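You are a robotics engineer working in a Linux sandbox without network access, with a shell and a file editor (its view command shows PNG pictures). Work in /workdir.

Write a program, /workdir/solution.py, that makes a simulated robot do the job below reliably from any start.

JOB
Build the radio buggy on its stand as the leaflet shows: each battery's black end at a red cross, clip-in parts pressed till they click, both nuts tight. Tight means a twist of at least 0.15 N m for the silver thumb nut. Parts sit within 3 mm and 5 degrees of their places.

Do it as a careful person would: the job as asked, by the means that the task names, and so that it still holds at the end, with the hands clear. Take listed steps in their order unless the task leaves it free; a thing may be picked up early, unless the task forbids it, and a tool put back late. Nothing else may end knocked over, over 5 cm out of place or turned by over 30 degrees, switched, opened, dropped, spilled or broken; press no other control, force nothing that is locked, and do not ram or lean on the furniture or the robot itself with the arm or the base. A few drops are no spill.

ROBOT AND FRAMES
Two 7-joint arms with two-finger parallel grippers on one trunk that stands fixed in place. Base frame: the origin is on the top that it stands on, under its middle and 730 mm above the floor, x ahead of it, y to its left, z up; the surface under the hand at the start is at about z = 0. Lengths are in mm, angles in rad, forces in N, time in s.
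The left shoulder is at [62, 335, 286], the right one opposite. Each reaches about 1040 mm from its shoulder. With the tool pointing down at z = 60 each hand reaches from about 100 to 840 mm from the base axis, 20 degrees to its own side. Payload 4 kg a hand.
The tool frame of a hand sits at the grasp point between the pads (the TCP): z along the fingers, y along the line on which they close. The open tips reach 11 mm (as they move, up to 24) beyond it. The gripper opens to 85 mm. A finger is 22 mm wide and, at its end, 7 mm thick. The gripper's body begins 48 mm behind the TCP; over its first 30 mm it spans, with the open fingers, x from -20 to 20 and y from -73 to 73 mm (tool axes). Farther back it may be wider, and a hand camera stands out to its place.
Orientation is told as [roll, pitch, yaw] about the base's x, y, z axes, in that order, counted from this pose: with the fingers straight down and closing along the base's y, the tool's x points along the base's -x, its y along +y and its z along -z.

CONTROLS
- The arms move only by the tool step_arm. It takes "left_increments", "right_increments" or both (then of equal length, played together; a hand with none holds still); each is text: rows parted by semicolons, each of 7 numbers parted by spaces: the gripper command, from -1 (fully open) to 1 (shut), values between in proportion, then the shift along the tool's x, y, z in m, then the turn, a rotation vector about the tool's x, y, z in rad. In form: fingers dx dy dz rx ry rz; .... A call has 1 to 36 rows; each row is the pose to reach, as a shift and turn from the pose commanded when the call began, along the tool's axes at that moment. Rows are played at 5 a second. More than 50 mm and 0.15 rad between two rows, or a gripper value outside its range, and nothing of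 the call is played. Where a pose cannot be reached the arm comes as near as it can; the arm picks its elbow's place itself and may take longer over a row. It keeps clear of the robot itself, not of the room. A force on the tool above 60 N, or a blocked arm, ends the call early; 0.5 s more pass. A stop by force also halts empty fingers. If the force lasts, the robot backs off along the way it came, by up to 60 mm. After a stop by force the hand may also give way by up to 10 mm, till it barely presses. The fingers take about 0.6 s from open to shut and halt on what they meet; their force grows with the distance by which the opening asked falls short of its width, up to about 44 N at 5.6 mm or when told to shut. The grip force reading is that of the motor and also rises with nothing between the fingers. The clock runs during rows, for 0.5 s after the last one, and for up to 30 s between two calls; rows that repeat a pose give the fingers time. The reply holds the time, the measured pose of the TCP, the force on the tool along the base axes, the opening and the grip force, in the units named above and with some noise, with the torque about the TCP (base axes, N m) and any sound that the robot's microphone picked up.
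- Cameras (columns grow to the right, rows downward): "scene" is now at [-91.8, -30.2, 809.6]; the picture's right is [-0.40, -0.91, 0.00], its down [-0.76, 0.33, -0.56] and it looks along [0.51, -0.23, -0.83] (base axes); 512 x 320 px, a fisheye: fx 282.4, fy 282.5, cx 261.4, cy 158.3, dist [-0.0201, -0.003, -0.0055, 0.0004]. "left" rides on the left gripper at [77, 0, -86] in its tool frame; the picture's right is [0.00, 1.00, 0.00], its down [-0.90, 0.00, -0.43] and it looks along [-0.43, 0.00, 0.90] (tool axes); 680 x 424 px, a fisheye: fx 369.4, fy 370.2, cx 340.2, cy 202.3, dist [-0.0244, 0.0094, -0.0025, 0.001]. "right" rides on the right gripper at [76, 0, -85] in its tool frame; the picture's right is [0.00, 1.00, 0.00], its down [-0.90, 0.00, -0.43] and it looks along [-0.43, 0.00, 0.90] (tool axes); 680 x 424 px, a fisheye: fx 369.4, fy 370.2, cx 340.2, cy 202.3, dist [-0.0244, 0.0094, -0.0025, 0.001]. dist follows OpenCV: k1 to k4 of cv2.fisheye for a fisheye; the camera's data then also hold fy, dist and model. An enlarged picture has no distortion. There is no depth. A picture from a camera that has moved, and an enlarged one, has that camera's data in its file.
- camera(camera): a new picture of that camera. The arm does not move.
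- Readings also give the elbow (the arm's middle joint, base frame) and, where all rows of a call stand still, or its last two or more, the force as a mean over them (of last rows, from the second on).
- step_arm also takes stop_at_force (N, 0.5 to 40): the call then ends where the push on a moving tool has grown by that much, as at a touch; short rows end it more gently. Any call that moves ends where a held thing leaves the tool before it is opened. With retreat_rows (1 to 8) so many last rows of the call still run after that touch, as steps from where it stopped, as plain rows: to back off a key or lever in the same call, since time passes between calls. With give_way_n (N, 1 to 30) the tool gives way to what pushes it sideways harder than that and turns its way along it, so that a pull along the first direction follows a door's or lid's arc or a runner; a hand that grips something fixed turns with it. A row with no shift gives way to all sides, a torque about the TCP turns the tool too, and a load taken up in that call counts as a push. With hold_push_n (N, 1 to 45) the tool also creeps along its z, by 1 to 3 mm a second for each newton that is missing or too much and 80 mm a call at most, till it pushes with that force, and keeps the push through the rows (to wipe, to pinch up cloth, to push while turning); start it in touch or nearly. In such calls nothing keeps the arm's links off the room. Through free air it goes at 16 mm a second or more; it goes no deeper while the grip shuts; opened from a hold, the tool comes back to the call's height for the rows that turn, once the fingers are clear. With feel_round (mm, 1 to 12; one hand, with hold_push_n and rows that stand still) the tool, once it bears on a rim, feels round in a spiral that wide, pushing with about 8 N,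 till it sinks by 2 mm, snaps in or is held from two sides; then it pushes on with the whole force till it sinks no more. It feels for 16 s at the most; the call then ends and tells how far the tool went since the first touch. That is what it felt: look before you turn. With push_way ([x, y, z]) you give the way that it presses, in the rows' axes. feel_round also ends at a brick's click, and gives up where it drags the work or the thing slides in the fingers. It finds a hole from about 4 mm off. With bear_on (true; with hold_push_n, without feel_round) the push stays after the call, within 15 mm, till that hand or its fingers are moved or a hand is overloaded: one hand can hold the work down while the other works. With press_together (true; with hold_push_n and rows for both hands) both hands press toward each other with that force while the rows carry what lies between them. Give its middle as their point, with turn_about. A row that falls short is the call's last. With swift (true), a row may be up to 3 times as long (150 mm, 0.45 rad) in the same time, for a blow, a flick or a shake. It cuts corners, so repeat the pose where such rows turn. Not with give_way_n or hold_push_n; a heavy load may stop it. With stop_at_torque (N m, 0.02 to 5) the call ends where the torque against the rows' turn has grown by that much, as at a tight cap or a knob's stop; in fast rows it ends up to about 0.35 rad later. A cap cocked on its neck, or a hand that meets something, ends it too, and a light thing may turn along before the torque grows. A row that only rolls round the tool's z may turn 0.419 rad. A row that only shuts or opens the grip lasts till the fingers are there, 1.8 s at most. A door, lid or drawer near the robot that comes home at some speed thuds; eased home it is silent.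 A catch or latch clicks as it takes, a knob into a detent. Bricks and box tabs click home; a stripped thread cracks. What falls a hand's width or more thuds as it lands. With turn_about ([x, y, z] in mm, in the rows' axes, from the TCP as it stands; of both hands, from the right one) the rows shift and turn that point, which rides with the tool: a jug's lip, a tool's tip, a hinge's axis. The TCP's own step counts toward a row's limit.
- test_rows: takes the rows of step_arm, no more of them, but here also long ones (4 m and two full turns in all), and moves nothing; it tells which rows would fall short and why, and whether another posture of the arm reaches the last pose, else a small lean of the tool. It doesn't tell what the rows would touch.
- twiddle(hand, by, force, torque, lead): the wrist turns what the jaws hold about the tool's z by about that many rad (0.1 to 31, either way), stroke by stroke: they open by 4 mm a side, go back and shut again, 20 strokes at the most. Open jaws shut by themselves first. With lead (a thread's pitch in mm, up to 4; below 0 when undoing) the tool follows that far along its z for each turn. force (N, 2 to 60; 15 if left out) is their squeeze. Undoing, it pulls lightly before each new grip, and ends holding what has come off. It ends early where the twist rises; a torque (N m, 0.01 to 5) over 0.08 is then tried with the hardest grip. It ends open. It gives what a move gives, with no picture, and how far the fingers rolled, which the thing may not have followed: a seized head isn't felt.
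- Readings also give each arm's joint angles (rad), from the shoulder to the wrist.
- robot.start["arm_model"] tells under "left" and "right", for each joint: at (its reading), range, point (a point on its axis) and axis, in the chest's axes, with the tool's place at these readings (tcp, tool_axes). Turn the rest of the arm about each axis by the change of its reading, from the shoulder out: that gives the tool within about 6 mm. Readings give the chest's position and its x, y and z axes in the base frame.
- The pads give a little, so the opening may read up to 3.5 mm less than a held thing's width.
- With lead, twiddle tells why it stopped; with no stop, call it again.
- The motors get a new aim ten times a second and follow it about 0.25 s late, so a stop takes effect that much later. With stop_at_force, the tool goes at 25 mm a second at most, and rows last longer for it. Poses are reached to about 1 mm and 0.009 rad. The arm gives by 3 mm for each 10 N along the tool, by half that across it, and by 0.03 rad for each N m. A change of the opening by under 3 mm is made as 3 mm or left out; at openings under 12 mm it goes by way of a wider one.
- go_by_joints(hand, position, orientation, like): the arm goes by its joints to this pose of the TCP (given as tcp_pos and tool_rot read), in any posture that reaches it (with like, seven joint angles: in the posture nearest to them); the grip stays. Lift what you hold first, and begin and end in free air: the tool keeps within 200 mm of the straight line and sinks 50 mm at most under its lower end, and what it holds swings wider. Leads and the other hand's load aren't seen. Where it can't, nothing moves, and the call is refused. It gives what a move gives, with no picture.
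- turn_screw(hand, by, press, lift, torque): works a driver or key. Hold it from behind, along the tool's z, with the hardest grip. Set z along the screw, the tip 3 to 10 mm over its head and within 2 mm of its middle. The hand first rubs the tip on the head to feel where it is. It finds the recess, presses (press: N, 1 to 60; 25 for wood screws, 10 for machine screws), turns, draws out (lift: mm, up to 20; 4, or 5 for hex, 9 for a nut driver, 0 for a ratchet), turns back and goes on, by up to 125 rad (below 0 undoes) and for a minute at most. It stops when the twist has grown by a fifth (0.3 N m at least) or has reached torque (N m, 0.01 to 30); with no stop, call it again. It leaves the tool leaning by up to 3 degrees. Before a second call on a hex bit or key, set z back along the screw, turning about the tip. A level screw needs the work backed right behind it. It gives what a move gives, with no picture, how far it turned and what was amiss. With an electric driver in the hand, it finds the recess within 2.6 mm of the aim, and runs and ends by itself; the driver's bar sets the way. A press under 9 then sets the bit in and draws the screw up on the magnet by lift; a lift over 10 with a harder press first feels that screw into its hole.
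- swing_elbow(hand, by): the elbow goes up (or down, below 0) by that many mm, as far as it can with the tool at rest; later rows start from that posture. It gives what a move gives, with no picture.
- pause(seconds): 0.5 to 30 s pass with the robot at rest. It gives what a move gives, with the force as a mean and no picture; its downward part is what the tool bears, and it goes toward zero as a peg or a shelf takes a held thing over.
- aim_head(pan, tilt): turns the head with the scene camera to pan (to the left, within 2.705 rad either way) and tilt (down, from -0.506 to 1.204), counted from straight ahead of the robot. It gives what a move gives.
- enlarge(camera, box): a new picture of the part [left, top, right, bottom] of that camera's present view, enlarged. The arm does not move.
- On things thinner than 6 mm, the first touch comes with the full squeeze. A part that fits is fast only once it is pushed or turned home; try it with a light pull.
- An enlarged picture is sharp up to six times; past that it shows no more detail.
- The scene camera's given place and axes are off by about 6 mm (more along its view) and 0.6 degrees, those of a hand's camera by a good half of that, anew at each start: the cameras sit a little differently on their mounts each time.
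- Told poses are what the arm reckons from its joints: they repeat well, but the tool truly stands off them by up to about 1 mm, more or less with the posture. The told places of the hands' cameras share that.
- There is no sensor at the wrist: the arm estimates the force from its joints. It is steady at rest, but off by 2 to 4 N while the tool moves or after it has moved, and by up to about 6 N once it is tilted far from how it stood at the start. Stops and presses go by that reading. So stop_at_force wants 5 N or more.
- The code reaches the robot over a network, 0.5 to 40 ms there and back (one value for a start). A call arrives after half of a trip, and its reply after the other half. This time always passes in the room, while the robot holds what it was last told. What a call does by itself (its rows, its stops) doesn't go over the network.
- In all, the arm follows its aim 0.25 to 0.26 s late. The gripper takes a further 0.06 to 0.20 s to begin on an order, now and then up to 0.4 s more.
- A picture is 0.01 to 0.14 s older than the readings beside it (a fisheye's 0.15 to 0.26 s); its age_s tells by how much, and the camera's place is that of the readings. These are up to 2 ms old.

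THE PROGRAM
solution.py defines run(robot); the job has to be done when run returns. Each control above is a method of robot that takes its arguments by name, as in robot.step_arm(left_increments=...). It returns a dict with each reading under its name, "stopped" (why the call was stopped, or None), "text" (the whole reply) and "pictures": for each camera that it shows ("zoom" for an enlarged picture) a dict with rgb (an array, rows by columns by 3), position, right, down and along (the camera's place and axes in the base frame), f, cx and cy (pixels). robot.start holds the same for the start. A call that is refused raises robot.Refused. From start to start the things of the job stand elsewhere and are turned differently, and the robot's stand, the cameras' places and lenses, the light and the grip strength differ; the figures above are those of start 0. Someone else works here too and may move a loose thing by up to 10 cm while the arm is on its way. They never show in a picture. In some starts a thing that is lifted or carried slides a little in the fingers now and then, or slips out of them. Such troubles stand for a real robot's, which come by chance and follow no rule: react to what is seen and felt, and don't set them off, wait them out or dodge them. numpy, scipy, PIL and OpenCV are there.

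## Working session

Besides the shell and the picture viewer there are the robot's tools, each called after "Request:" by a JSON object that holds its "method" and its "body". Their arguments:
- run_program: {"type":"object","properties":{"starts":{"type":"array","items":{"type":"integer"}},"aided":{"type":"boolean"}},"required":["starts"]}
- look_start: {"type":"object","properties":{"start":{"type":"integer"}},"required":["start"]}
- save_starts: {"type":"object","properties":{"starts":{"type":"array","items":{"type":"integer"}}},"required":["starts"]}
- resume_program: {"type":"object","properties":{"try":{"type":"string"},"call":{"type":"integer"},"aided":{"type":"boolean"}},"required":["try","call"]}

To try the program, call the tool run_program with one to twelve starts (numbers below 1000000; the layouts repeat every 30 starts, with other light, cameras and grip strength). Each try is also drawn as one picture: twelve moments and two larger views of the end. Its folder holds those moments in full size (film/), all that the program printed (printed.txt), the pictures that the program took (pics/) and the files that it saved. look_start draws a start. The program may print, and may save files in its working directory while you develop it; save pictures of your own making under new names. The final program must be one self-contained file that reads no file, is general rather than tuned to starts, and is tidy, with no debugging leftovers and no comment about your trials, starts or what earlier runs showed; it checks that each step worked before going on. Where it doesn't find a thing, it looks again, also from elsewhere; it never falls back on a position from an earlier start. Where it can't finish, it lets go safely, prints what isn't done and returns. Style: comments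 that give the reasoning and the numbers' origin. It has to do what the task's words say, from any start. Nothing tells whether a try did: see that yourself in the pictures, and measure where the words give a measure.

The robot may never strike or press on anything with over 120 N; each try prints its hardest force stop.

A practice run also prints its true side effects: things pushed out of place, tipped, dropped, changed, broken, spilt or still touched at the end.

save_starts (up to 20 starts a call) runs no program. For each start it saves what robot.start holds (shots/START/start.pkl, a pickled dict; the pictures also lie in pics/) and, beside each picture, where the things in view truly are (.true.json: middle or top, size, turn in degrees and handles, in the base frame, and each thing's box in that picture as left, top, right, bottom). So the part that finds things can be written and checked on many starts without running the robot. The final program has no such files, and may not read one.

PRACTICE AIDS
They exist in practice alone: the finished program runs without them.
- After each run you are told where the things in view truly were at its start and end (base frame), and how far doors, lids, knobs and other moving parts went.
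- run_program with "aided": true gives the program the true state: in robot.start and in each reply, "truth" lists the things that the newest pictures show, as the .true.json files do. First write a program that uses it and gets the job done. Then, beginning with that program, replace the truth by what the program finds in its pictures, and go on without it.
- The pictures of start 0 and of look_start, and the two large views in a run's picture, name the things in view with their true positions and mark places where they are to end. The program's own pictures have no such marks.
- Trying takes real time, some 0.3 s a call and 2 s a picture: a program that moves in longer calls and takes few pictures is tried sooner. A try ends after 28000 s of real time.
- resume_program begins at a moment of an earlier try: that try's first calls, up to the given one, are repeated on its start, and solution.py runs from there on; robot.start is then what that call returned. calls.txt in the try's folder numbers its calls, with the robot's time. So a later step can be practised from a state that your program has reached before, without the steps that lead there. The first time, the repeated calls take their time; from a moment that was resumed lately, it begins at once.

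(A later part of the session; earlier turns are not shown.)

```bash
cd /workdir && cat src/a_geom.py src/d_arm.py
```

```text
import functools
import itertools
import re

import cv2
import numpy as np
from scipy.optimize import least_squares
from scipy.spatial import ConvexHull
from scipy.spatial.distance import cdist
from scipy.spatial.transform import Rotation

X, Y, Z = np.eye(3)
BATCH = 1000    # points or rays that are worked on at once; more would only take memory


# ---------------------------------------------------------------- geometry (mm, rad)

def unit(v):
    v = np.asarray(v, float)
    return v / (np.linalg.norm(v, axis=-1, keepdims=True) + 1e-12)


def batches(rows):
    return (rows[k:k + BATCH] for k in range(0, len(rows), BATCH))


def turn(vector):
    """The 4 x 4 pose that turns by a rotation vector."""
    T = np.eye(4)
    T[:3, :3] = cv2.Rodrigues(np.asarray(vector, float))[0]
    return T


def swing(a, b):
    """The shortest turn that takes direction a to direction b."""
    axis = np.cross(a, b)
    return turn(unit(axis) * np.arctan2(np.linalg.norm(axis), np.dot(a, b)))


def shift(x, y=None, z=None):
    T = np.eye(4)
    T[:3, 3] = x if y is None else (x, y, z)
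    return T


def frame(x_axis, y_axis, z_axis, origin):
    T = shift(origin)
    T[:3, :3] = np.column_stack([x_axis, y_axis, z_axis])
    return T


def inv(T):
    out = np.eye(4)
    out[:3, :3] = T[:3, :3].T
    out[:3, 3] = -T[:3, :3].T @ T[:3, 3]
    return out


def carry(T, points):
    return np.asarray(points, float) @ T[:3, :3].T + T[:3, 3]


def rotvec(T):
    return Rotation.from_matrix(T[:3, :3]).as_rotvec()


def nudged(T, twist):
    """T shifted by twist[:3] and turned by twist[3:] about its own origin, both in the outer axes."""
    out = T.copy()
    out[:3, :3] = turn(twist[3:])[:3, :3] @ T[:3, :3]
    out[:3, 3] += twist[:3]
    return out


def between(A, B, share):
    """The pose that lies this share of the way from A to B."""
    return nudged(A, share * np.r_[B[:3, 3] - A[:3, 3], rotvec(B @ inv(A))])


def apart(A, B):
    """Distance and angle between two poses."""
    return np.linalg.norm(A[:3, 3] - B[:3, 3]), np.linalg.norm(rotvec(B @ inv(A)))


def box(xs, ys, zs, paint, bevel=None):
    """A block. bevel = (height, inset in x, inset in y) draws its top in, like the chassis' lead-ins."""
    if bevel is None:
        return np.array(list(itertools.product(xs, ys, zs)), float), paint
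    h, dx, dy = bevel
    (x0, x1), (y0, y1) = sorted(xs), sorted(ys)
    lower = itertools.product(xs, ys, (zs[0], zs[1] - h))
    upper = itertools.product((x0 + dx, x1 - dx), (y0 + dy, y1 - dy), zs[1:])
    return np.array([*lower, *upper], float), paint


def prism(axis, outline, span, paint):
    """An outline, given in the two other coordinates, drawn out along an axis (0, 1 or 2)."""
    return np.array([np.insert(np.array(p, float), axis, s) for s in span for p in outline]), paint


def lathe(axis, profile, paint, at=(0, 0), sides=24):
    """A round piece from (place along the axis, radius) pairs."""
    angles = np.arange(sides) * 2 * np.pi / sides
    # Corners lie a little outside the circle and flats as much inside it.
    ring = np.c_[np.cos(angles), np.sin(angles)] * 2 / (1 + np.cos(np.pi / sides))
    return np.vstack([np.insert(ring * r + at, axis, s, axis=1) for s, r in profile]), paint


def moved(T, pieces):
    return [(carry(T, corners), paint) for corners, paint in pieces]


class Solid:
    """A union of convex, painted pieces, for ray casting, clearance tests and edge prediction."""

    def __init__(self, pieces):
        self.pieces = pieces
        self.corners = np.vstack([corners for corners, _ in pieces])
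        self.paints = np.array([PAINTS.index(paint) for _, paint in pieces])
        planes, self.first, ends, sides, owner = [], [], [], [], []
        base = 0
        for k, (corners, _) in enumerate(pieces):
            hull = ConvexHull(corners)
            self.first.append(sum(map(len, planes)))
            _, once = np.unique(hull.equations.round(4) + 0.0, axis=0, return_index=True)
            planes.append(hull.equations[once])
            normals = hull.equations[:, :3]
            for a, (triangle, neighbours) in enumerate(zip(hull.simplices, hull.neighbors)):
                for opposite, b in enumerate(neighbours):
                    if a < b and normals[a] @ normals[b] < 0.99999:
                        ends.append(base + np.delete(triangle, opposite))
                        sides.append((normals[a], normals[b]))
                        owner.append(k)
            base += len(corners)
        self.planes = np.vstack(planes).astype(np.float32)
        self.ends, self.sides, self.owner = np.array(ends), np.array(sides), np.array(owner)
        # Facets of round pieces meet at under 25 degrees and show no line between them.
        self.creased = (self.sides[:, 0] * self.sides[:, 1]).sum(1) < np.cos(0.45)
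        self.low, self.high = self.corners.min(0), self.corners.max(0)
        self.middle = (self.low + self.high) / 2
        self.radius = np.linalg.norm(self.corners - self.middle, axis=1).max()

    def cast(self, origin, rays):
        """For each ray, how many of its lengths away it enters the solid (inf if never), and the paint there."""
        if len(rays) > BATCH:
            return tuple(map(np.concatenate, zip(*(self.cast(origin, batch) for batch in batches(rays)))))
        closing = rays.astype(np.float32) @ self.planes[:, :3].T
        closing[np.abs(closing) < 1e-7] = 1e-7
        reach = -(self.planes[:, :3] @ origin.astype(np.float32) + self.planes[:, 3]) / closing
        enter = np.maximum.reduceat(np.where(closing < 0, reach, 0), self.first, axis=1)
        leave = np.minimum.reduceat(np.where(closing > 0, reach, np.inf), self.first, axis=1)
        enter[enter >= leave] = np.inf
        return enter.min(1), self.paints[enter.argmin(1)]

    def heights(self, points):
        """How far each point lies outside each piece, by its faces."""
        return np.maximum.reduceat(points.astype(np.float32) @ self.planes[:, :3].T + self.planes[:, 3], self.first, axis=1)

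    def clearance(self, points, exact_within=25):
        """A lower bound on each point's distance from the solid; negative inside it."""
        out = np.maximum(self.low - points, points - self.high).max(1)
        near = out < exact_within
        if near.any():
            out[near] = np.maximum(out[near], np.concatenate([self.heights(batch).min(1) for batch in batches(points[near])]))
        return out

    def advance(self, points, least_margin):
        """How far the solid can go along its z, coming from behind, until it is within a margin of a point.

        The margin grows towards the back, where a small turn about the origin makes a large shift.
        """
        least = np.inf
        for (corners, _), planes in zip(self.pieces, np.split(self.planes, self.first[1:])):
            margin = least_margin * max(1, -corners[:, 2].max() / 25)
            low, high = corners.min(0) - margin, corners.max(0) + margin
            ahead = points[(points[:, 0] > low[0]) & (points[:, 0] < high[0]) & (points[:, 1] > low[1]) & (points[:, 1] < high[1])]
            if len(ahead):
                facing = np.where(np.abs(planes[:, 2]) < 1e-6, 1e-6, planes[:, 2])
                reach = (ahead @ planes[:, :3].T + planes[:, 3] - margin) / facing
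                enter, leave = reach[:, facing > 0].max(1), reach[:, facing < 0].min(1)
                least = min(least, enter[enter < leave].min(initial=np.inf))
        return least

    @functools.cache
    def skin(self, spacing):
        """Points all over the surface, about this far apart; corners and edges are preferred."""
        ends = self.corners[self.ends]
        edge, share = self.along_edges(np.arange(len(ends)), spacing / 2)
        points = [self.corners, ends[edge, 0] + share[:, None] * (ends[edge, 1] - ends[edge, 0])]
        for corners, _ in self.pieces:
            for a, b, c in corners[ConvexHull(corners).simplices]:
                steps = [np.linspace(0, 1, 2 + int(1.5 * np.linalg.norm(side) / spacing)) for side in (b - a, c - a)]
                u, v = (grid.ravel() for grid in np.meshgrid(*steps))
                points.append((a + u[:, None] * (b - a) + v[:, None] * (c - a))[u + v <= 1])
        points = np.vstack(points)
        points = points[self.clearance(points) > -0.05]
        points = points[np.unique(np.floor(points / spacing), axis=0, return_index=True)[1]]
        return np.vstack([points, self.corners]).astype(np.float32)

    @functools.cache
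    def skin_paints(self, spacing):
        """Later pieces paint over earlier ones, as labels do."""
        return np.concatenate([self.paints[::-1][(self.heights(batch)[:, ::-1] < 0.3).argmax(1)] for batch in batches(self.skin(spacing))])

    def along_edges(self, chosen, spacing):
        """Evenly spaced samples on the chosen edges: the edge and the share of its length."""
        lengths = np.linalg.norm(np.diff(self.corners[self.ends[chosen]], axis=1)[:, 0], axis=1)
        total = np.cumsum(lengths)
        marks = np.arange(spacing / 2, total[-1], spacing)
        k = np.searchsorted(total, marks)
        return chosen[k], 1 - (total[k] - marks) / lengths[k]


class Thing:
    """A solid at a pose."""

    def __init__(self, solid, pose):
        self.solid, self.pose = solid, pose

    @property
    def middle(self):
        return carry(self.pose, self.solid.middle)

    def outline(self, border=0):
        """The corners of a box round it."""
        return carry(self.pose, list(itertools.product(*zip(self.solid.low - border, self.solid.high + border))))

    def cast(self, origin, rays):
        back = inv(self.pose)
        return self.solid.cast(carry(back, origin), rays @ back[:3, :3].T)

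    def clearance(self, points, exact_within=25):
        return self.solid.clearance(carry(inv(self.pose), points), exact_within)


# ---------------------------------------------------------------- the arms

TOOL_DOWN = np.diag([-1.0, 1.0, -1.0, 1.0])     # the tool's pose at roll = pitch = yaw = 0
FULL_GAP = 85.0
# Balls along the upper arm, forearm and wrist, as shares of shoulder, elbow, wrist and TCP; and their radii.
ARM_BALLS = np.array([(1 - s, s, 0, 0) for s in np.linspace(0.2, 1, 8)] + [(0, 1 - s, s, 0) for s in np.linspace(0.15, 1, 7)]
                     + [(0, 0, 1 - s, s) for s in (0.15, 0.3)])
ARM_RADII = np.repeat([58, 50, 50], [8, 7, 2])
BALL = unit([v for v in itertools.product((-1, 0, 1), repeat=3) if any(v)])


class Trouble(Exception):
    """A step did not work out."""


class Missing(Exception):
    """A part cannot be found, so trying again is of no use."""


class Chain:
    """Kinematics of one arm, from robot.start['arm_model']."""

    def __init__(self, start, name):
        model = start['arm_model'][name]
        chest = frame(*start['chest axes'], start['chest position'])
        self.at = np.array(model['at'])
        self.limit = np.array(model['range'])
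        self.points = carry(chest, model['point'])
        self.axes = unit(np.array(model['axis']) @ chest[:3, :3].T)
        self.tool = chest @ frame(*model['tool_axes'], model['tcp'])
        # With all joints at zero the arm stands upright, its axes along z and y in turn.
        self.upright_tool, points, axes = (a[0] for a in self.forward(np.zeros(7)))
        self.signs = np.sign(axes.sum(1))
        self.shoulder = np.r_[points[0, :2], points[1, 2]]
        self.upper, self.fore = points[3, 2] - points[1, 2], points[5, 2] - points[3, 2]
        self.wrist_to_tcp = self.upright_tool[2, 3] - points[5, 2]

    def forward(self, joints):
        """For each row of joint angles: the tool's pose, and a point on each joint's axis, and that axis."""
        joints = np.atleast_2d(joints)
        n = len(joints)
        turns = Rotation.from_rotvec(((joints - self.at)[..., None] * self.axes).reshape(-1, 3))
        turns = turns.as_matrix().reshape(n, 7, 3, 3)
        T = np.tile(np.eye(4), (n, 1, 1))
        points, axes = np.empty((n, 7, 3)), np.empty((n, 7, 3))
        for i in range(7):
            R = T[:, :3, :3].copy()
            points[:, i], axes[:, i] = R @ self.points[i] + T[:, :3, 3], R @ self.axes[i]
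            T[:, :3, :3] = R @ turns[:, i]
            T[:, :3, 3] = points[:, i] - T[:, :3, :3] @ self.points[i]
        return T @ self.tool, points, axes

    def posture(self, pose, swivel=0.0, flipped=False, care=1.0):
        """Joint angles for a pose with the elbow up, or swivelled from there; None if a joint is near its end.

        flipped: with the forearm rolled by half a turn and the wrist bent the other way. care: scales the margins.
        """
        line = pose[:3, 3] - self.wrist_to_tcp * pose[:3, 2] - self.shoulder
        span = np.linalg.norm(line)
        bend = (span ** 2 - self.upper ** 2 - self.fore ** 2) / (2 * self.upper * self.fore)
        if abs(bend) > 0.96 - 0.03 * care:
            return None
        bend = np.arccos(bend)
        lift = np.arctan2(self.fore * np.sin(bend), self.upper + self.fore * np.cos(bend))
        bearing = np.arctan2(line[1], line[0])
        upper = turn(Z * bearing) @ turn(Y * np.arccos(line[2] / span)) @ turn(Z * swivel) @ turn(-Y * lift)
        first = zyz(upper)
        if abs(wrapped(first[0] - bearing)) > np.pi / 2:
            first = wrapped(np.array([first[0] + np.pi, -first[1], first[2] + np.pi]))
        last = zyz((upper @ turn(Y * bend))[:3, :3].T @ pose[:3, :3] @ self.upright_tool[:3, :3].T)
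        joints = np.r_[first, bend, last] * self.signs
        if flipped:
            joints[4:] = wrapped(np.array([joints[4] + np.pi, -joints[5], joints[6] + np.pi]))
        # The margins leave room for small corrections; a straight wrist would make those slow and wide.
        spare = np.minimum(joints - self.limit[:, 0], self.limit[:, 1] - joints)
        if (spare / care < (0.15, 0.1, 0.15, 0.06, 0.15, 0.08, 0.15)).any() or abs(joints[5]) < 0.15 * care:
            return None
        return joints


def zyz(R):
    middle = np.arccos(np.clip(R[2, 2], -1, 1))
    return np.array([np.arctan2(R[1, 2], R[0, 2]), middle, np.arctan2(R[2, 1], -R[2, 0])])


def wrapped(angle):
    return (angle + np.pi) % (2 * np.pi) - np.pi


class Session:
    """The robot with its latest readings."""

    def __init__(self, robot):
        self.robot, self.reading = robot, robot.start
        self.sounds = []

    def heard(self, reply):
        for line in re.findall(r'heard: (.*)', reply.get('text', '')):
            self.sounds += re.findall(r'snap|pop', line)
        return reply

    def call(self, control, **arguments):
        self.reading = self.heard(getattr(self.robot, control)(**arguments))
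        return self.reading

    def enlarge(self, camera, box_, mount=None):
        reply = self.heard(self.robot.enlarge(camera=camera, box=[int(round(v)) for v in box_]))
        return View(reply['pictures']['zoom'], mount)


class Hand:
    """One arm with its gripper and camera."""

    def __init__(self, session, name):
        self.session, self.name = session, name
        self.chain = Chain(session.robot.start, name)
        self.mount = Mount()
        self.lens = session.robot.start['pictures'][name]
        self.told_camera = inv(self.pose) @ View(self.lens).told
        self.aim, self.asked_gap = self.pose, FULL_GAP      # as commanded
        self.resting = self.joints      # its posture while the other arm works

    def read(self, key):
        return np.array(self.session.reading[f'{self.name}_{key}'], float)

    @property
    def pose(self):
        T = np.eye(4)
        T[:3, :3] = Rotation.from_euler('xyz', self.read('tool_rot')).as_matrix()
        return shift(self.read('tcp_pos')) @ T @ TOOL_DOWN

    @property
    def joints(self):
        return self.read('joint angles')

    @property
    def gap(self):
        return float(self.read('finger_gap'))

    @property
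    def camera(self):
        """The camera's pose in the tool's frame."""
        return self.told_camera @ self.mount.offset

    def play(self, poses, **options):
        """Plays poses as rows, which count from the commanded pose."""
        back, grip = inv(self.aim), 1 - 2 * self.asked_gap / FULL_GAP
        steps = [back @ pose for pose in poses]
        rows = ';'.join(' '.join(f'{v:.6f}' for v in (grip, *step[:3, 3] / 1000, *rotvec(step))) for step in steps)
        reply = self.session.call('step_arm', **{f'{self.name}_increments': rows}, **options)
        # The joints move in steps of 0.1 degrees, so the measured pose scatters by 0.2 mm round the commanded one,
        # which is the better guide. Only where a call has not gone as told is the commanded pose unknown.
        distance, angle = apart(poses[-1], self.pose)
        if distance > 1.5 or angle > 0.02 or reply['stopped']:
            self.aim = self.pose
        else:
            self.aim = shift(0.25 * (self.pose - poses[-1])[:3, 3]) @ poses[-1]
        return reply

    def slide(self, goal, speed=120, **options):
        """Goes straight to the goal at this speed in mm/s; rows last 0.2 s."""
        distance, angle = apart(self.aim, goal)
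        count = int(np.clip(np.ceil(max(distance / (0.2 * speed), angle / 0.1)), 1, 35))
        return self.play([between(self.aim, goal, k / count) for k in range(1, count + 1)] + [goal], **options)

    def feel(self, goal, force, speed=10):
        """Slides towards the goal until it meets this force; tells whether it did."""
        return self.slide(goal, speed, stop_at_force=force)['stopped'] is not None

    def set_gap(self, gap):
        self.asked_gap = float(np.clip(gap, 0, FULL_GAP))
        # Rubber that gives in the grip is taken for a lost part, which ends the call early.
        for _ in range(3):
            if not self.play([self.aim] * 2)['stopped']:
                break

    def go(self, joints, splits=2):
        """Moves all joints evenly to these angles.

        Where the tool would stray by 200 mm or sag by 50 mm, the robot picks a detour that cannot be foreseen,
        or refuses. So a way is halved until it stays far from both.
        """
        poses = self.chain.forward(np.linspace(self.joints, joints, 9))[0]
        way, pose = poses[:, :3, 3], poses[-1]
        stray = np.linalg.norm(way - np.linspace(way[0], way[-1], 9), axis=1).max()
        if stray < 100 and way[:, 2].min() > way[[0, -1], 2].min() - 25:
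            orientation = Rotation.from_matrix((pose @ TOOL_DOWN)[:3, :3]).as_euler('xyz')
            try:
                reply = self.session.call('go_by_joints', hand=self.name, position=pose[:3, 3].tolist(),
                                          orientation=orientation.tolist(), like=joints.tolist())
            except self.session.robot.Refused as refusal:
                if not splits:
                    raise Trouble(refusal) from None
                splits -= 1
            else:
                self.aim = pose if apart(pose, self.pose)[0] < 1.5 else self.pose
                note('went', self.name, np.abs(self.joints - joints).max(), self.pose[:3, 3], 'took', DEV.took, 'at', self.joints)
                if reply['stopped']:
                    raise Trouble(reply['stopped'])
                return
        self.go((self.joints + joints) / 2, splits)
        self.go(joints, splits)

    def look(self, points):
        """An enlarged picture that takes in these points, as far as the camera sees them."""
        view = self.session.enlarge(self.name, box_round(self.lens, self.pose @ self.camera, points), self.mount)
        # The camera's told pose wanders by a millimetre against the tool's, though the two are bolted together.
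        view.told = self.pose @ self.told_camera
        view.cover = [Thing(jaws(round(self.gap)), self.pose)]
        return view

    def pose_to_see(self, point, bearing, tilt, distance, above=0):
        """The tool's pose from which the camera sees the point, along a line tilted from straight down towards the bearing.

        above: the angle by which the point lies above the picture's middle, away from the fingers.
        """
        along = np.array([np.sin(tilt) * np.cos(bearing), np.sin(tilt) * np.sin(bearing), -np.cos(tilt)])
        right = np.array([-np.sin(bearing), np.cos(bearing), 0])
        return frame(right, np.cross(along, right), along, point - distance * along) @ turn(-X * above) @ inv(self.camera)

    def balls(self, joints):
        """For each posture, the tool's pose and the centres of balls that fill the arm from shoulder to gripper."""
        tools, points, _ = self.chain.forward(joints)
        wrist = tools[:, :3, 3] - self.chain.wrist_to_tcp * tools[:, :3, 2]
        ends = np.stack([np.broadcast_to(self.chain.shoulder, wrist.shape), points[:, 3], wrist, tools[:, :3, 3]], 1)
        return tools, ARM_BALLS @ ends


def box_round(lens, camera, points):
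    """The box of a fisheye picture that holds the points. Its pixels count angles; the distortion is too small to matter."""
    local = carry(inv(camera), points)
    off = np.arctan2(np.linalg.norm(local[:, :2], axis=1), local[:, 2])
    size = np.array(lens['rgb'].shape[1::-1])
    pixels = np.clip((lens['cx'], lens['cy']) + lens['f'] * off[:, None] * unit(local[:, :2]), 0, size)
    # Enlarging more than six times shows no more detail.
    half = np.maximum(np.ptp(pixels, axis=0) / 2, size[0] / 12)
    centre = np.clip((pixels.min(0) + pixels.max(0)) / 2, half, size - half)
    return [*(centre - half), *(centre + half)]
```

```bash
cd /workdir && cat src/g_work.py && cat src/b_models.py && cat tools/st.py tools/main_dev.py tools/dev.py
```

```text
# ---------------------------------------------------------------- looking about

class Lookout:
    """Uses the cameras to keep the room's picture of things true."""

    def __init__(self, session, room):
        self.session, self.room = session, room

    def park(self):
        for hand in self.room.hands:
            joints = self.room.parking(hand)
            self.room.travel(hand, joints)
            hand.resting = joints

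    def get_bearings(self):
        """Finds the room's fixed things with the head, and then more exactly with the hands."""
        room, mount = self.room, Mount()
        # The first look is only good for getting the arms out of the way; later ones are spares.
        for k, pan in enumerate((0, 0, -0.4, 0.4)):
            self.session.call('aim_head', pan=pan, tilt=1.1)
            find_room(room, [self.session.enlarge('scene', (u, v, u + 190, v + 190), mount) for u in (0, 161, 322) for v in (0, 130)])
            note('room', room.table, *[(t.pose[:3, 3], np.degrees(rotvec(t.pose)[2]).round()) for t in (*room.things, *room.furniture[1:-4])])
            if k and room.chassis is not None and len(room.racks) == 2:
                break
            self.park()
        if room.chassis is None:
            raise Trouble('the chassis is not in sight')
        rough = room.chassis.pose
        for hand in room.hands:
            self.calibrate(hand)
        # The head's camera is off by much the same for all that it saw.
        error = (room.chassis.pose - rough)[:3, 3] * (1, 1, 0)
        room.table = tuple(corner + error[:2] for corner in room.table)
        for thing in (*room.racks, *room.furniture[1:]):
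            thing.pose = shift(error) @ thing.pose
        for rack in room.racks:
            top = self.look_down(rack.middle, rack.solid.radius + 40)
            yaw = np.arctan2(rack.pose[1, 0], rack.pose[0, 0])
            rack.pose = (top.fixture(rack.solid, (yaw, yaw + np.pi), spots=[top.lifted(rack.middle, 0)]) or rack).pose
            note('rack', rack.pose[:3, 3], np.degrees(rotvec(rack.pose)[2]), view=top.views[0], things=[rack])

    def calibrate(self, hand):
        """Finds how the hand's camera truly sits, and the chassis with it, by looking at that from several sides."""
        room, chassis, shots = self.room, self.room.chassis, []
        room.make_way(hand)
        side = np.sign(hand.chain.shoulder[1])
        for bearing, tilt, distance in ((0, 0.45, 230), (-1.5, 0.6, 200), (-3.0, 0.45, 170), (-2.3, 0.2, 240), (1.2, 0.45, 200),
                                        (-0.8, 0.5, 180), (2.3, 0.45, 220)):
            pose = hand.pose_to_see(chassis.pose[:3, 3], side * bearing, tilt, distance)
            joints, _ = room.posture(hand, [pose], FULL_GAP, low=True, like=hand.joints)
            if joints is None or len(shots) == 4:
                continue
            room.travel(hand, joints)
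            view = hand.look(chassis.outline())
            # The head's view may be 15 mm off, too far for edges to be matched; the colours bring it nearer.
            top = top_view(room, view, chassis.middle, 260)
            lying = shift(-chassis.pose[:3, 3] * (1, 1, 0)) @ chassis.pose
            seen = Thing(CHASSIS, (*top.match(CHASSIS, [lying], top.lifted(chassis.middle, 0)), chassis.pose)[0])
            support = fit([view], seen, [], (8, 8, 8, 0.02, 0.02, 0.03), (10, 5, 2.5, 1.2, 0.6))
            note('calibrate', hand.name, support, seen.pose[:3, 3], view=view, things=[seen])
            if support > 0.55:
                shots.append((view.told, inv(view.pose) @ seen.pose))
                hand.mount.offset, chassis.pose = solve_mount(shots, chassis.pose)
        note('mount', len(shots), hand.mount.offset[:3, 3], np.degrees(rotvec(hand.mount.offset)), chassis.pose[:3, 3], np.degrees(rotvec(chassis.pose)))
        if len(shots) < 3:
            raise Trouble('the chassis cannot be made out')

    def aim(self, point, sights, distance):
        """Brings a hand's camera to one of the sights (bearing, tilt, cost) that is easily reached and unblocked; returns the hand."""
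        room, found = self.room, []
        options = [(cost + 0.4 * np.linalg.norm(hand.chain.shoulder - point) / 200, k, hand, bearing, tilt)
                   for k, (hand, (bearing, tilt, cost)) in enumerate(itertools.product(room.hands, sights))]
        for cost, k, hand, bearing, tilt in sorted(options):
            if found and cost > min(found)[0]:
                break
            pose = hand.pose_to_see(point, bearing, tilt, distance, above=0.17)
            eye = carry(pose, hand.camera[:3, 3])
            rays = point + 25 * BALL * (1, 1, 0) - eye
            blocked = np.any([thing.cast(eye, rays)[0] < 0.9 for thing in (*room.furniture, *room.feet)], axis=0).mean()
            joints, awkward = room.posture(hand, [pose], FULL_GAP, low=True, margin=20)
            if joints is not None and blocked < 0.5:
                found.append((cost + 4 * blocked + awkward + 0.2 * np.abs(joints - hand.joints).max(), k, hand, joints))
        if not found:
            raise Trouble('no camera can get a look at the place')
        _, _, hand, joints = min(found)
        room.make_way(hand)
        room.travel(hand, joints)
        if hand.asked_gap < FULL_GAP:
            hand.set_gap(FULL_GAP)
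        return hand

    def look_down(self, point, reach, slant=0):
        """A top view of all within reach of the point, from as nearly overhead as can be, or else with this slant."""
        sights = [(bearing, tilt, 3 * abs(tilt - slant)) for bearing in STEPS[::2] for tilt in (0, 0.25, 0.5, 0.75)]
        hand = self.aim(point, sights, 330)
        return top_view(self.room, hand.look(point + reach * BALL * (1, 1, 0)), point, reach + 15)

    def search(self, needed, wanted, around, slant=0, guesses=()):
        """Looks over the table, outwards from a point, until the needed kinds are all there. Wanted ones are noted on the way."""
        room = self.room
        (near, right), (far, left) = room.table
        unseen = np.array(list(itertools.product(np.arange(near + 40, far - 40, 30), np.arange(right + 40, left - 40, 30), [0])))
        unseen = unseen[np.min([thing.clearance(unseen + 10 * Z) for thing in (*room.furniture, *room.feet)], axis=0) > 30]
        needed = [kind.family for kind in needed]
        while len(unseen) and any(needed.count(kind) > sum(part.kind.family is kind for part in room.parts) for kind in needed):
            worth = np.exp(-np.linalg.norm(unseen - around, axis=1) / 250)
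            point = unseen[np.argmax((cdist(unseen, unseen) < 140) @ worth)]
            unseen = unseen[np.linalg.norm(unseen - point, axis=1) > 70]
            try:
                top = self.look_down(point, 200, slant)
            except Trouble:
                note('no look', point)
                continue
            found = examine(room, top, wanted, guesses)
            # Near the picture's rim a part may be cut off, so that does not count as seen.
            inner = int(22 / top.step)
            top.seen = cv2.erode(top.seen.astype(np.uint8), np.ones((2 * inner + 1,) * 2), borderValue=0) > 0
            unseen = unseen[~top.shows_cells(top.cells(unseen))]
            note('search', point, len(unseen), *found, view=top.views[0], things=found, top=(point, 215))

    def inspect(self, seen, kind, wanted, slant=0, guesses=()):
        """Looks closely at where a part was seen; returns the nearest part of this kind as it lies now, or None."""
        room, point = self.room, seen.middle
        room.parts = [other for other in room.parts if other is not seen]
        top = self.look_down(point, seen.solid.radius + 60, slant)
        found = examine(room, top, wanted, [seen, *guesses])
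        note('inspect', kind.name, *found, view=top.views[0], things=found, top=(point, seen.solid.radius + 75))
        part = min((other for other in found if other.kind is kind), key=lambda other: np.linalg.norm(other.middle - point), default=None)
        if part is None:
            return None
        others = [thing for thing in room.things if thing is not part]
        skin = carry(part.pose, part.solid.skin(4))
        if part.support < 0.7 or min(thing.clearance(skin).min() for thing in others) < 3:
            # One view does not tell how high it is or how it leans. The second is best taken from the open side.
            sights = []
            for bearing in STEPS[::2]:
                line = np.array([0.68 * np.cos(bearing), 0.68 * np.sin(bearing), -0.73])
                eye = part.middle - 230 * line
                hidden = np.any([thing.cast(eye, skin - eye)[0] < 0.97 for thing in others], axis=0).mean()
                sights += [(bearing, tilt, 4 * hidden + 3 * (0.75 - tilt) + 3 * line @ unit(part.middle - top.eye)) for tilt in (0.75, 0.5)]
            view = self.aim(part.middle, sights, 230).look(part.outline(15))
            before = part.pose, part.support  #DEV
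            settle(part, [top.views[0], view], others)
            note('settle', before[1], part.support, part.middle, np.degrees(rotvec(part.pose @ inv(before[0]))), view=view, things=[part])
        return part


# ---------------------------------------------------------------- the kit, as measured in enlarged pictures

# Typical colours, with the light's colour cast taken out.
COLOURS = {
    'table': (151, 139, 101), 'mat': (84, 119, 96), 'wood': (150, 119, 85), 'grey': (127, 128, 130),
    'blue': (54, 90, 148), 'green': (78, 146, 86), 'purple': (110, 76, 136), 'red': (180, 74, 64),
    'orange': (168, 94, 40), 'yellow': (118, 94, 30), 'black': (54, 53, 52), 'white': (188, 186, 179),
    'paper': (164, 160, 151), 'steel': (117, 115, 110), 'brass': (111, 91, 42), 'silver': (181, 179, 174),
    'mirror': (116, 107, 77), 'hole': (19, 19, 18), 'robot': (31, 31, 30),
}
PAINTS = list(COLOURS)
LOG_COLOURS = np.log(np.array(list(COLOURS.values()), float) + 6)
# These may show any brightness and take on the colour of what is near them.
SHINY = np.isin(PAINTS, ('steel', 'brass', 'hole', 'mirror', 'silver', 'robot'))
BOTH = (-1, 1)

# Places along the chassis, whose frame has its origin on the middle of its floor and x to the front.
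DECK = 32.0                             # the floor's height over the table
AXLES, POSTS = (-82, 82), (-44, 60)
BAY_MIDDLE = -8
BAYS = (-17.75, 17.75, 0)               # the middle one last: its neighbours then guide it in


def chassis_pieces():
    def rib(xs, ys, height):
        return box(xs, ys, (0, height), 'grey', (1.2, 0.7, 0.7))

    pieces = [box((-118, 118), (-28, 28), (-4, 0), 'grey'), box((-126, 126), (-25, 25), (-DECK, -4), 'wood'),
              box((-74, -58), (-19.3, 6.3), (0, 3), 'grey'),
              rib((-76, -74), (-17, 4), 6.1), rib((-58, -56), (-17, 4), 6.1),
              rib((-70.7, -61.3), (-20.8, -19.3), 6.1), rib((-70.7, -61.3), (6.3, 7.8), 6.1)]
    for s in BOTH:
        pieces += [box((s * 118.4, s * 124.4), (-20, 20), (-4, 0), 'wood'),
                   box((s * 126, s * 147), (-12, 12), (-DECK, 2 - DECK), 'steel'),
                   box((-45, 45), (s * 28.4, s * 34.4), (-DECK, 5), 'wood'),
                   box((BAY_MIDDLE + s * 25.7, BAY_MIDDLE + s * 28.8), (-28, 28), (0, 12), 'grey', (1.5, 1, 0.1)),
                   rib((38 + s * 12.4, 38 + s * 14.5), (-20.4, 20.4), 4.6),
                   rib((23.5, 52.5), (s * 18.3, s * 20.4), 4.6),
                   rib((-110.4 + s * 4.2, -110.4 + s * 6.6), (-12.5, 12.5), 12),
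                   rib((-117, -103.8), (s * 10.2, s * 12.5), 12),
                   rib((-76 + s * 23.4, -76 + s * 25.5), (-22.5, 22.5), 3.7),
                   rib((82 + s * 14.4, 82 + s * 16.5), (-22.5, 22.5), 3.7),
                   lathe(2, [(0, 3), (8, 3), (11, 1.3)], 'grey', (110, s * 14), 16)]
        for x in AXLES:
            pieces.append(box((x - 8, x + 8), (s * 21, s * 27), (0, 11), 'grey'))
            pieces += [box((x + t * 2.4, x + t * 8), (s * 21, s * 27), (0, 18), 'grey', (2.5, 1.5, 1.5)) for t in BOTH]
        pieces += [box((-28, 12), (s * y - 1.5, s * y + 1.5), (0, 7.4), 'grey', (1.5, 1, 1)) for y in (8.87, 26.6)]
        pieces += [box((36, 40), (s * y - 1.25, s * y + 1.25), (0, 0.2), 'brass') for y in (3, 9)]
    for x in POSTS:
        pieces += [lathe(2, [(0, 4.1), (32, 4.1)], 'grey', (x, 0), 16),
                   lathe(2, [(32, 2.4), (47, 2.4), (48, 1.6)], 'steel', (x, 0), 16)]
    for y in BAYS:
        pieces += [box((8 - a, 8 + a), (y - b, y + b), (0, 0.15), 'red') for a, b in ((5, 1.2), (1.2, 5))]
    return pieces


def motor_pieces():
    # A circle of 20 mm with two flats 15.5 mm apart.
    arc = np.linspace(-0.887, 0.887, 7)
    outline = 10 * np.vstack([s * np.c_[np.sin(arc), np.cos(arc)] for s in BOTH])
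    return [prism(1, outline, (-12.6, -8), 'red'), prism(1, outline, (-8, 12.3), 'steel'),
            lathe(1, [(12.3, 1), (15.2, 1)], 'steel', sides=8), lathe(1, [(15.2, 4.9), (21.4, 4.9)], 'brass', sides=16)]


def axle_pieces():
    pieces = [lathe(1, [(-28, 2), (28, 2)], 'steel', sides=16)]
    for s in BOTH:
        pieces += [lathe(1, [(s * 27.6, 4.3), (s * 29, 5.6), (s * 34, 5.6)], 'yellow', sides=16),
                   lathe(1, [(s * 34, 19.5), (s * 36.5, 23.5), (s * 51.5, 23.5), (s * 54, 19.5)], 'black', sides=20),
                   lathe(1, [(s * 33.9, 14.5), (s * 54.1, 15)], 'yellow', sides=16)]
    return pieces


def cap_pieces(half, height, paint):
    """The gearbox cover and the axle clamp: a roof on two legs, with a block over each bearing."""
    pieces = [box((-half, half), (-27, 27), (height - 3, height), paint, (0.7, 0.7, 0.7))]
    for s in BOTH:
        pieces += [box((-half, half), (s * 21.2, s * 27), (18.2, height - 3), paint),
                   box((s * (half - 3), s * half), (-20.1, 20.1), (0, height - 3), paint)]
    return pieces


def body_pieces():
    def slab(outline, paint):
        return np.array([(x, s * y, z) for x, y, z in outline for s in BOTH], float), paint

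    pieces = [box((-101, 99), (-28, 28), (0, 2.5), 'red'),
              slab([(-26.5, 20.5, 2.5), (44, 20.5, 2.5), (44, 20.5, 4.5), (-26.5, 20.5, 4.5),
                    (-14, 19.8, 20.7), (23, 19.8, 20.7)], 'red'),
              slab([(99, 25.7, 2.5), (99, 25.7, 0), (119, 25.7, -10.2), (118, 25.7, -12)], 'red'),
              slab([(27.5, 16.4, 17.5), (41.6, 16.4, 6.7), (26.5, 16.4, 16.5), (40.6, 16.4, 5.7)], 'black'),
              lathe(2, [(2.5, 5.6), (11.6, 5.6)], 'black', (-76, 13), 16)]
    for s in BOTH:
        pieces += [prism(1, [(-49, 0), (51.5, 0), (46, -12), (-43.5, -12)], (s * 26, s * 28), 'red'),
                   box((67.7, 98.6), (s * 2.7, s * 9.3), (2.5, 2.7), 'white'),
                   box((-11.4, 19.4), (s * 2.7, s * 9.3), (20.7, 20.9), 'white')]
    return pieces + [lathe(2, [(2.5, 2.8), (2.6, 2.8)], 'hole', (x, 0), 16) for x in POSTS]


def jaw_pieces(gap):
    """The palm and the fingers with their links, in the tool's frame."""
    tip, y = tip_reach(gap), gap / 2
    pieces = [prism(0, [(-20, -48), (20, -48), (43, -80), (43, -100), (-43, -100), (-43, -80)], (-20, 20), 'robot')]
< truncated lines 253-276 >
... stalk and the two housings."""
    return Solid(jaw_pieces(gap) + [
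        lathe(2, [(-90, 38), (-190, 46)], 'robot', sides=8),
        prism(1, [(30, -112), (62, -90), (84, -82), (97, -108), (35, -128)], (-14, 14), 'robot'),
        box((30, 74), (-47, 47), (-163, -139), 'robot'), box((-52, -30), (-18, 18), (-124, -80), 'robot')])


CHASSIS = Solid(chassis_pieces())
BATTERY_RACK = Solid([box((-30, 30), (-75, 75), (0, 10), 'wood')] + [
    box((s * 17, s * 23), (y + t * 6.3, y + t * 9.1), (10, 12.3), 'wood') for s in BOTH for t in BOTH for y in (-50, 0, 50)])
AERIAL_RACK = Solid([box((-22, 22), (-84.5, 135), (0, 10), 'wood'),
                     lathe(2, [(10, 7.7), (20, 7.7)], 'wood', sides=16), lathe(2, [(19, 5.9), (20.1, 5.9)], 'hole', sides=16),
                     box((-14, 14), (-62, -46.5), (10, 24), 'wood'), box((-11, 11), (-59, -49.5), (23, 24.1), 'hole'),
                     *(lathe(2, [(10, 1.8), (19, 1.8)], 'steel', (0, y), 8) for y in (55, 112))])
# The leaflet is an A3 card that leans back on a prop; its origin is the middle of its lower edge.
LEAFLET = Solid([prism(1, [(0, 0), (134, 265), (193, 0)], (-210, 210), 'paper')])


class Hold:
    """Two opposite faces that the pads can take, at these two places along an axis of the part.

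    enough: the area in mm2 that the pads should cover. within: limits on the part's z for that area.
    squash: how much the faces give in the grip.
    """

    def __init__(self, axis, span, enough, within=(-np.inf, np.inf), squash=0):
        self.axis, self.span, self.enough, self.within, self.squash = axis, span, enough, within, squash
        self.width = span[1] - span[0]
        self.gap = self.width - squash

    def patch(self, solid):
        """Points, one to the mm2, midway between the faces wherever both are there."""
        across = [np.arange(solid.low[k] + 0.5, solid.high[k]) for k in range(3) if k != self.axis]
        grid = np.array(list(itertools.product(*across)))
        both = [solid.clearance(np.insert(grid, self.axis, end, axis=1)) < 0
                for end in (self.span[0] + 0.3, self.span[1] - 0.3)]
        points = np.insert(grid[both[0] & both[1]], self.axis, np.mean(self.span), axis=1)
        return points[(points[:, 2] >= self.within[0]) & (points[:, 2] <= self.within[1])]


class Kind:
    """A sort of part: its shape, how it can be held, how it can lie, and the turns that leave it the same.

    downs: the part's directions that can point down when it lies on the table, the usual one first.
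    least_support: the share of its edges that a picture has to show before it is believed.
    family: a kind that it may be taken for from afar.
    """

    def __init__(self, name, pieces, holds, downs, half_turn=None, round_about=None, least_support=0.55, family=None):
        self.name, self.solid, self.holds, self.round_about = name, Solid(pieces), holds, round_about
        self.least_support, self.family = least_support, family or self
        self.twins = [np.eye(4)] if round_about is None else [turn(round_about * a) for a in STEPS]
        if half_turn is not None:
            self.twins += [turn(half_turn * np.pi) @ twin for twin in self.twins]
        self.rests = [self.resting(unit(down)) for down in downs]
        self.lyings = [pose for rest in self.rests for pose in self.turned(rest)]

    def resting(self, down):
        """The pose on the table, with the middle over the origin."""
        pose = (swing(down, -Z) if down[2] < 0.99 else turn(X * np.pi)) @ shift(-self.solid.middle)
        return shift(-Z * carry(pose, self.solid.corners)[:, 2].min()) @ pose

    def turned(self, rest):
        """A resting pose turned round the vertical in steps, until it looks the same again."""
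        twins = rest[:3, :3] @ np.array(self.twins)[:, :3, :3]
        poses = [turn(Z * yaw) @ rest for yaw in STEPS]
        return [rest, *itertools.takewhile(lambda pose: np.abs(twins - pose[:3, :3]).max((1, 2)).min() > 0.05, poses[1:])]


class Part(Thing):
    def __init__(self, kind, pose):
        super().__init__(kind.solid, pose)
        self.kind, self.support = kind, 0.0

    @property
    def lies_as_usual(self):
        return any((self.pose @ twin)[2, :3] @ self.kind.rests[0][2, :3] > 0.95 for twin in self.kind.twins)

    def overlaps(self, other):
        """Whether the two take up so much of the same room that they cannot both be there."""
        return any((a.clearance(carry(b.pose, b.solid.skin(4))) < 1.5).mean() > 0.25 for a, b in ((self, other), (other, self)))

    def pose_like(self, goal):
        """Of the poses that leave the part as it is, the one turned most like the goal."""
        pose = min((self.pose @ twin for twin in self.kind.twins), key=lambda pose: apart(pose, goal)[1])
        axis = self.kind.round_about
        return pose if axis is None else pose @ turn(axis * (rotvec(inv(pose) @ goal) @ axis))


STEPS = np.radians(np.arange(0, 360, 15))
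MOTOR = Kind('motor', motor_pieces(), [Hold(1, (-12.6, 21.4), 65), Hold(0, (-7.75, 7.75), 150), Hold(2, (-10, 10), 50)],
             [X, -Z, -Y], half_turn=Y)
# A squeezed tyre takes the whole axle out of shape. Across the tread that does no harm; across its width it would.
AXLE_HOLDS = [Hold(0, (-23.5, 23.5), 80, squash=15.5)]
REAR_AXLE = Kind('rear axle', axle_pieces() + [lathe(1, [(9, 12.1), (15, 12.1)], 'white', sides=20)], AXLE_HOLDS,
                 [-Z, Y, -Y], round_about=Y)
FRONT_AXLE = Kind('front axle', axle_pieces(), AXLE_HOLDS, [-Z, Y], half_turn=Z, round_about=Y, family=REAR_AXLE)
COVER = Kind('gearbox cover', cap_pieces(23, 29, 'blue'), [Hold(0, (-23, 23), 200), Hold(1, (-27, 27), 150)],
             [-Z, X, Z, Y, (0, 18.2, -6.9)], half_turn=Z)
CLAMP = Kind('axle clamp', cap_pieces(14, 23, 'green'), [Hold(0, (-14, 14), 180), Hold(1, (-27, 27), 60)],
             [-Z, X, Z, (0, 18.2, -6.9)], half_turn=Z)
BATTERY = Kind('battery', [lathe(0, [(-25, 6.3), (-24.3, 7), (9, 7)], 'orange'), lathe(0, [(9, 7), (23.3, 7), (24, 6.3)], 'black'),
                           lathe(0, [(24, 2.5), (25.2, 2.5)], 'steel', sides=12)],
               [Hold(1, (-7, 7), 60)], [-Z, -X], round_about=X)
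BUMPER = Kind('bumper', [prism(2, [(-9, -31), (9.2, -31), (16, -23.5), (19, 0), (16, 23.5), (9.2, 31), (-9, 31)], (0, 14), 'black'),
                         *(lathe(2, [(-0.1, 3.3), (14.1, 3.3)], 'hole', (0, s * 14), 16) for s in BOTH)],
              [Hold(1, (-31, 31), 90), Hold(2, (0, 14), 200), Hold(0, (-9, 19), 50)], [-Z, Z, -X, Y, -Y])
RECEIVER = Kind('receiver', [box((-12, 12), (-18, 18), (0, 17), 'purple'), box((-8, 8), (-14, 14), (17, 17.2), 'white')],
                [Hold(1, (-18, 18), 180), Hold(0, (-12, 12), 180), Hold(2, (0, 17), 180)], [-Z, X, Y, Z], half_turn=Z)
BODY = Kind('body', body_pieces(), [Hold(1, (-28, 28), 180)], [-Z, Z, Y, -Y])
# The nut's fluted sides mirror the table, so only edges tell it from a shadow. Fingers on more than the top 8 mm would hit the cabin as they turn it.
NUT = Kind('thumb nut', [lathe(2, [(0, 6.5), (16, 6.5)], 'mirror'), lathe(2, [(16, 12.6), (27.8, 12.6)], 'mirror'),
                         lathe(2, [(27.8, 12.6), (28, 12.6)], 'silver'), lathe(2, [(-0.1, 2.7), (28.1, 2.7)], 'hole', sides=16)],
           [Hold(1, (-12.6, 12.6), 28, (21, 28))], [-Z, X, Z, (16, 0, -6.3)], round_about=Z, least_support=0.72)
WING = Kind('wing', [box((-4, 4), (-10, 10), (0, 56), 'black'), box((-15.5, 15.5), (-42, 42), (56, 59.7), 'white'),
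                     *(box((-16.5, 16.5), (s * 42, s * 44.2), (50.5, 66), 'black') for s in BOTH)],
            [Hold(1, (-10, 10), 100, (0, 50)), Hold(0, (-4, 4), 200, (0, 50))], [(50.5, 0, -12.5), X, Z], half_turn=Z)
AERIAL = Kind('aerial', [lathe(2, [(0, 1.5), (1, 2.2), (8, 2.2)], 'black', sides=12),
                         lathe(2, [(8, 5.9), (24, 5.9), (30, 2.5)], 'black', sides=16), lathe(2, [(30, 1.45), (85, 1.45)], 'steel', sides=12),
                         lathe(2, [(82.5, 1.6), (84.5, 4), (88.5, 4), (91, 1.9)], 'yellow', sides=16)],
              [Hold(1, (-5.9, 5.9), 40)], [-Z, (76, 0, 1.9)], round_about=Z)
"""load(run, tag) -> Builder from a checkpoint, arms parked, no robot"""
import sys, json, glob, pickle, time, zlib, os
os.chdir('/tmp')
exec(''.join(open(f).read() for f in sorted(glob.glob('/workdir/src/[a-y]_*.py')))+open('/workdir/tools/dev.py').read()+open('/workdir/tools/truth.py').read())
def log(t): print(t)
class Fake:
    Refused = ValueError
    def __init__(s, start): s.start = start
def place(b, hand, q):
    T = hand.chain.forward(q)[0][0]; r = b.session.reading
    r[hand.name + '_joint angles'] = list(q); r[hand.name + '_tcp_pos'] = list(T[:3, 3])
    r[hand.name + '_tool_rot'] = list(Rotation.from_matrix((T @ TOOL_DOWN)[:3, :3]).as_euler('xyz')); hand.aim = T
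def load(run, tag):
    st = pickle.loads(zlib.decompress(open(glob.glob('/workdir/runs/%s*/state_%s.pkl' % (run, tag))[0], 'rb').read()))
    b = restore(Fake(dict(st['start'])), st)
    for h in b.hands: place(b, h, h.resting)
    return b

def run(robot):
    log(str([(k, resource.getrlimit(getattr(resource, k))) for k in ("RLIMIT_AS", "RLIMIT_CPU", "RLIMIT_DATA", "RLIMIT_FSIZE")])) if DBG else None
    try:
        if STATE is None:
            b = Builder(Counting(robot)); DEV.room = b.room
            b.prepare()
            note('parts', len(b.room.parts))
            checkpoint(b, '0')
        else:
            b = restore(robot, STATE)
        for _ in range(COUNT):
            if b.steps:
                b.do_next(); checkpoint(b, str(15 - len(b.steps)))
        if COUNT and not b.steps: b.lookout.park(); print('built')
    except Exception:
        log(traceback.format_exc()); print(traceback.format_exc()[-150:])


import faulthandler, resource; faulthandler.enable(open('fault.txt', 'w'))
import json, pickle, base64, zlib, time, traceback
np.set_printoptions(suppress=True, precision=2, linewidth=200)
KINDS_BY_NAME = {k.name: k for k in (MOTOR, REAR_AXLE, FRONT_AXLE, COVER, CLAMP, BATTERY, BUMPER, RECEIVER, BODY, NUT, WING, AERIAL)}
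class DEV: cpu = 0; took = 0; calls = 0; notes = 0; clock = 0; robot = None; quiet = False
def keep(name, view, hand=None, **extra):
    cv2.imwrite(name + '.png', view.rgb[..., ::-1])
    T = view.told
    d = dict(position=T[:3, 3].tolist(), right=T[:3, 0].tolist(), down=T[:3, 1].tolist(), along=T[:3, 2].tolist(), f=view.f,
             cx=view.centre[0] + 0.5, cy=view.centre[1] + 0.5, mount=view.mount.offset.tolist(), **extra)
    if hand is not None: d.update(arm=hand.name, tool=hand.pose.tolist(), gap=hand.gap)
    json.dump(d, open(name + '.json', 'w'))
def odd(r):
    known = ('time_s', 'left_', 'right_', 'chest', 'head pan', 'left joints allow', 'right joints allow')
    return ' | '.join(l for l in r['text'].split('\n') if l.strip() and not l.startswith(known))
def log(text):
    with open('log.txt', 'a') as f: f.write(text + '\n')
def solid_name(s):
    for k, v in globals().items():
        if v is s: return k
        if isinstance(v, Kind) and v.solid is s: return k + '.solid'
    return [(c.astype('float32'), p) for c, p in s.pieces]
DBG = 0
def note(*items, view=None, things=(), top=None):
    items = ['%s(%d,%d,%d)%.2f' % (i.kind.name.split()[-1 if 'axle' not in i.kind.name else 0], *i.middle, i.support) if isinstance(i, Part) else i for i in items]
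    text = ' '.join('%.2f' % i if isinstance(i, (float, np.floating)) else str(i) for i in items)
    if view is not None:
        name = 'n%04d' % DEV.calls
        DEV.notes += 1
        cover = [(t.solid.pieces, t.pose) for t in view.cover]
        pickle.dump(dict(jpg=cv2.imencode(".jpg", view.rgb, [1, 97])[1], told=view.told, f=view.f, centre=view.centre, mount=view.mount.offset, cover=cover,
                         things=[(solid_name(t.solid), t.pose) for t in things], room=[(solid_name(t.solid), t.pose) for t in DEV.room.things], text=text, top=top, table=DEV.room.table), open(name + '_%d.pkl' % DEV.notes, 'wb'))
    log('%4d %6.1f  %s' % (DEV.calls, DEV.clock, text))
class Counting:
    def __init__(self, robot, start=None): self._r = robot; self.start = start or robot.start; self.Refused = robot.Refused; self.last = robot.start
    def __getattr__(self, name):
        def call(**a):
            spent = min(30, time.process_time() - DEV.cpu)
            try: r = getattr(self._r, name)(**a)
            except self.Refused as e:
                h = a.get('hand', 'left'); log('REFUSED %s %s %s from %s %s' % (name, e, {k: np.round(v, 2) if isinstance(v, list) else str(v)[:80] for k, v in a.items()}, DEV.room.hands[0].session.reading[h + '_tcp_pos'], DEV.room.hands[0].session.reading[h + '_joint angles'])); raise
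            DEV.cpu = time.process_time(); DEV.took = r.get('time_s', DEV.clock) - DEV.clock - spent
            DEV.calls += 1; DEV.clock = r.get('time_s', DEV.clock); self.last = r
            if name != 'enlarge' and (odd(r) or r.get('stopped')): log('%4d %6.1f    <%s> %s' % (DEV.calls, DEV.clock, name, odd(r)[:400]))
            return r
        return call
def checkpoint(b, tag):
    b.session.call('pause', seconds=0.5)
    room = b.room
    state = dict(calls=DEV.calls, tag=tag, start=b.session.robot.start, hands=[(h.mount.offset, h.mount.gains, h.asked_gap, h.resting) for h in b.hands],
                 chassis=room.chassis.pose, racks=[(solid_name(t.solid), t.pose) for t in room.racks], furniture=[(solid_name(t.solid), t.pose) for t in room.furniture[1:]],
                 parts=[(p.kind.name, p.pose) for p in room.parts], table=room.table, left=len(b.steps), last=b.last_seen)
    state['start'] = {k: v for k, v in state['start'].items() if k != 'truth'}
    state['start']['pictures'] = {k: {**v, 'rgb': np.zeros_like(v['rgb'])} for k, v in state['start']['pictures'].items()}
    open('state_%s.pkl' % tag, 'wb').write(zlib.compress(pickle.dumps(state)))
    log('CHECKPOINT %s call %d cpu %.0f mem %d' % (tag, DEV.calls, time.process_time(), resource.getrusage(resource.RUSAGE_SELF).ru_maxrss / 1000))
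def unname(s): return eval(s) if isinstance(s, str) else Solid([(np.array(c, float), p) for c, p in s])
def restore(robot, state):
    b = Builder(Counting(robot, state['start'])); b.session.reading = robot.start; DEV.calls = state['calls']; room = DEV.room = b.room
    for h, (m, gains, g, r) in zip(b.hands, state['hands']): h.mount.offset, h.mount.gains, h.asked_gap, h.resting = m, gains, g, r; h.aim = h.pose
    done = len(b.steps) - state['left']
    room.chassis = Thing(Solid(CHASSIS.pieces + [p for s in b.steps[:done] for p in moved(s.place, s.kind.solid.pieces)]) if done else CHASSIS, state['chassis'])
    del b.steps[:done]
    room.racks = [Thing(unname(s), p) for s, p in state['racks']]
    room.furniture += [Thing(unname(s), p) for s, p in state['furniture']]
    room.parts = [Part(KINDS_BY_NAME[n], p) for n, p in state['parts']]
    room.table, b.last_seen = state['table'], state['last']
    return b
```

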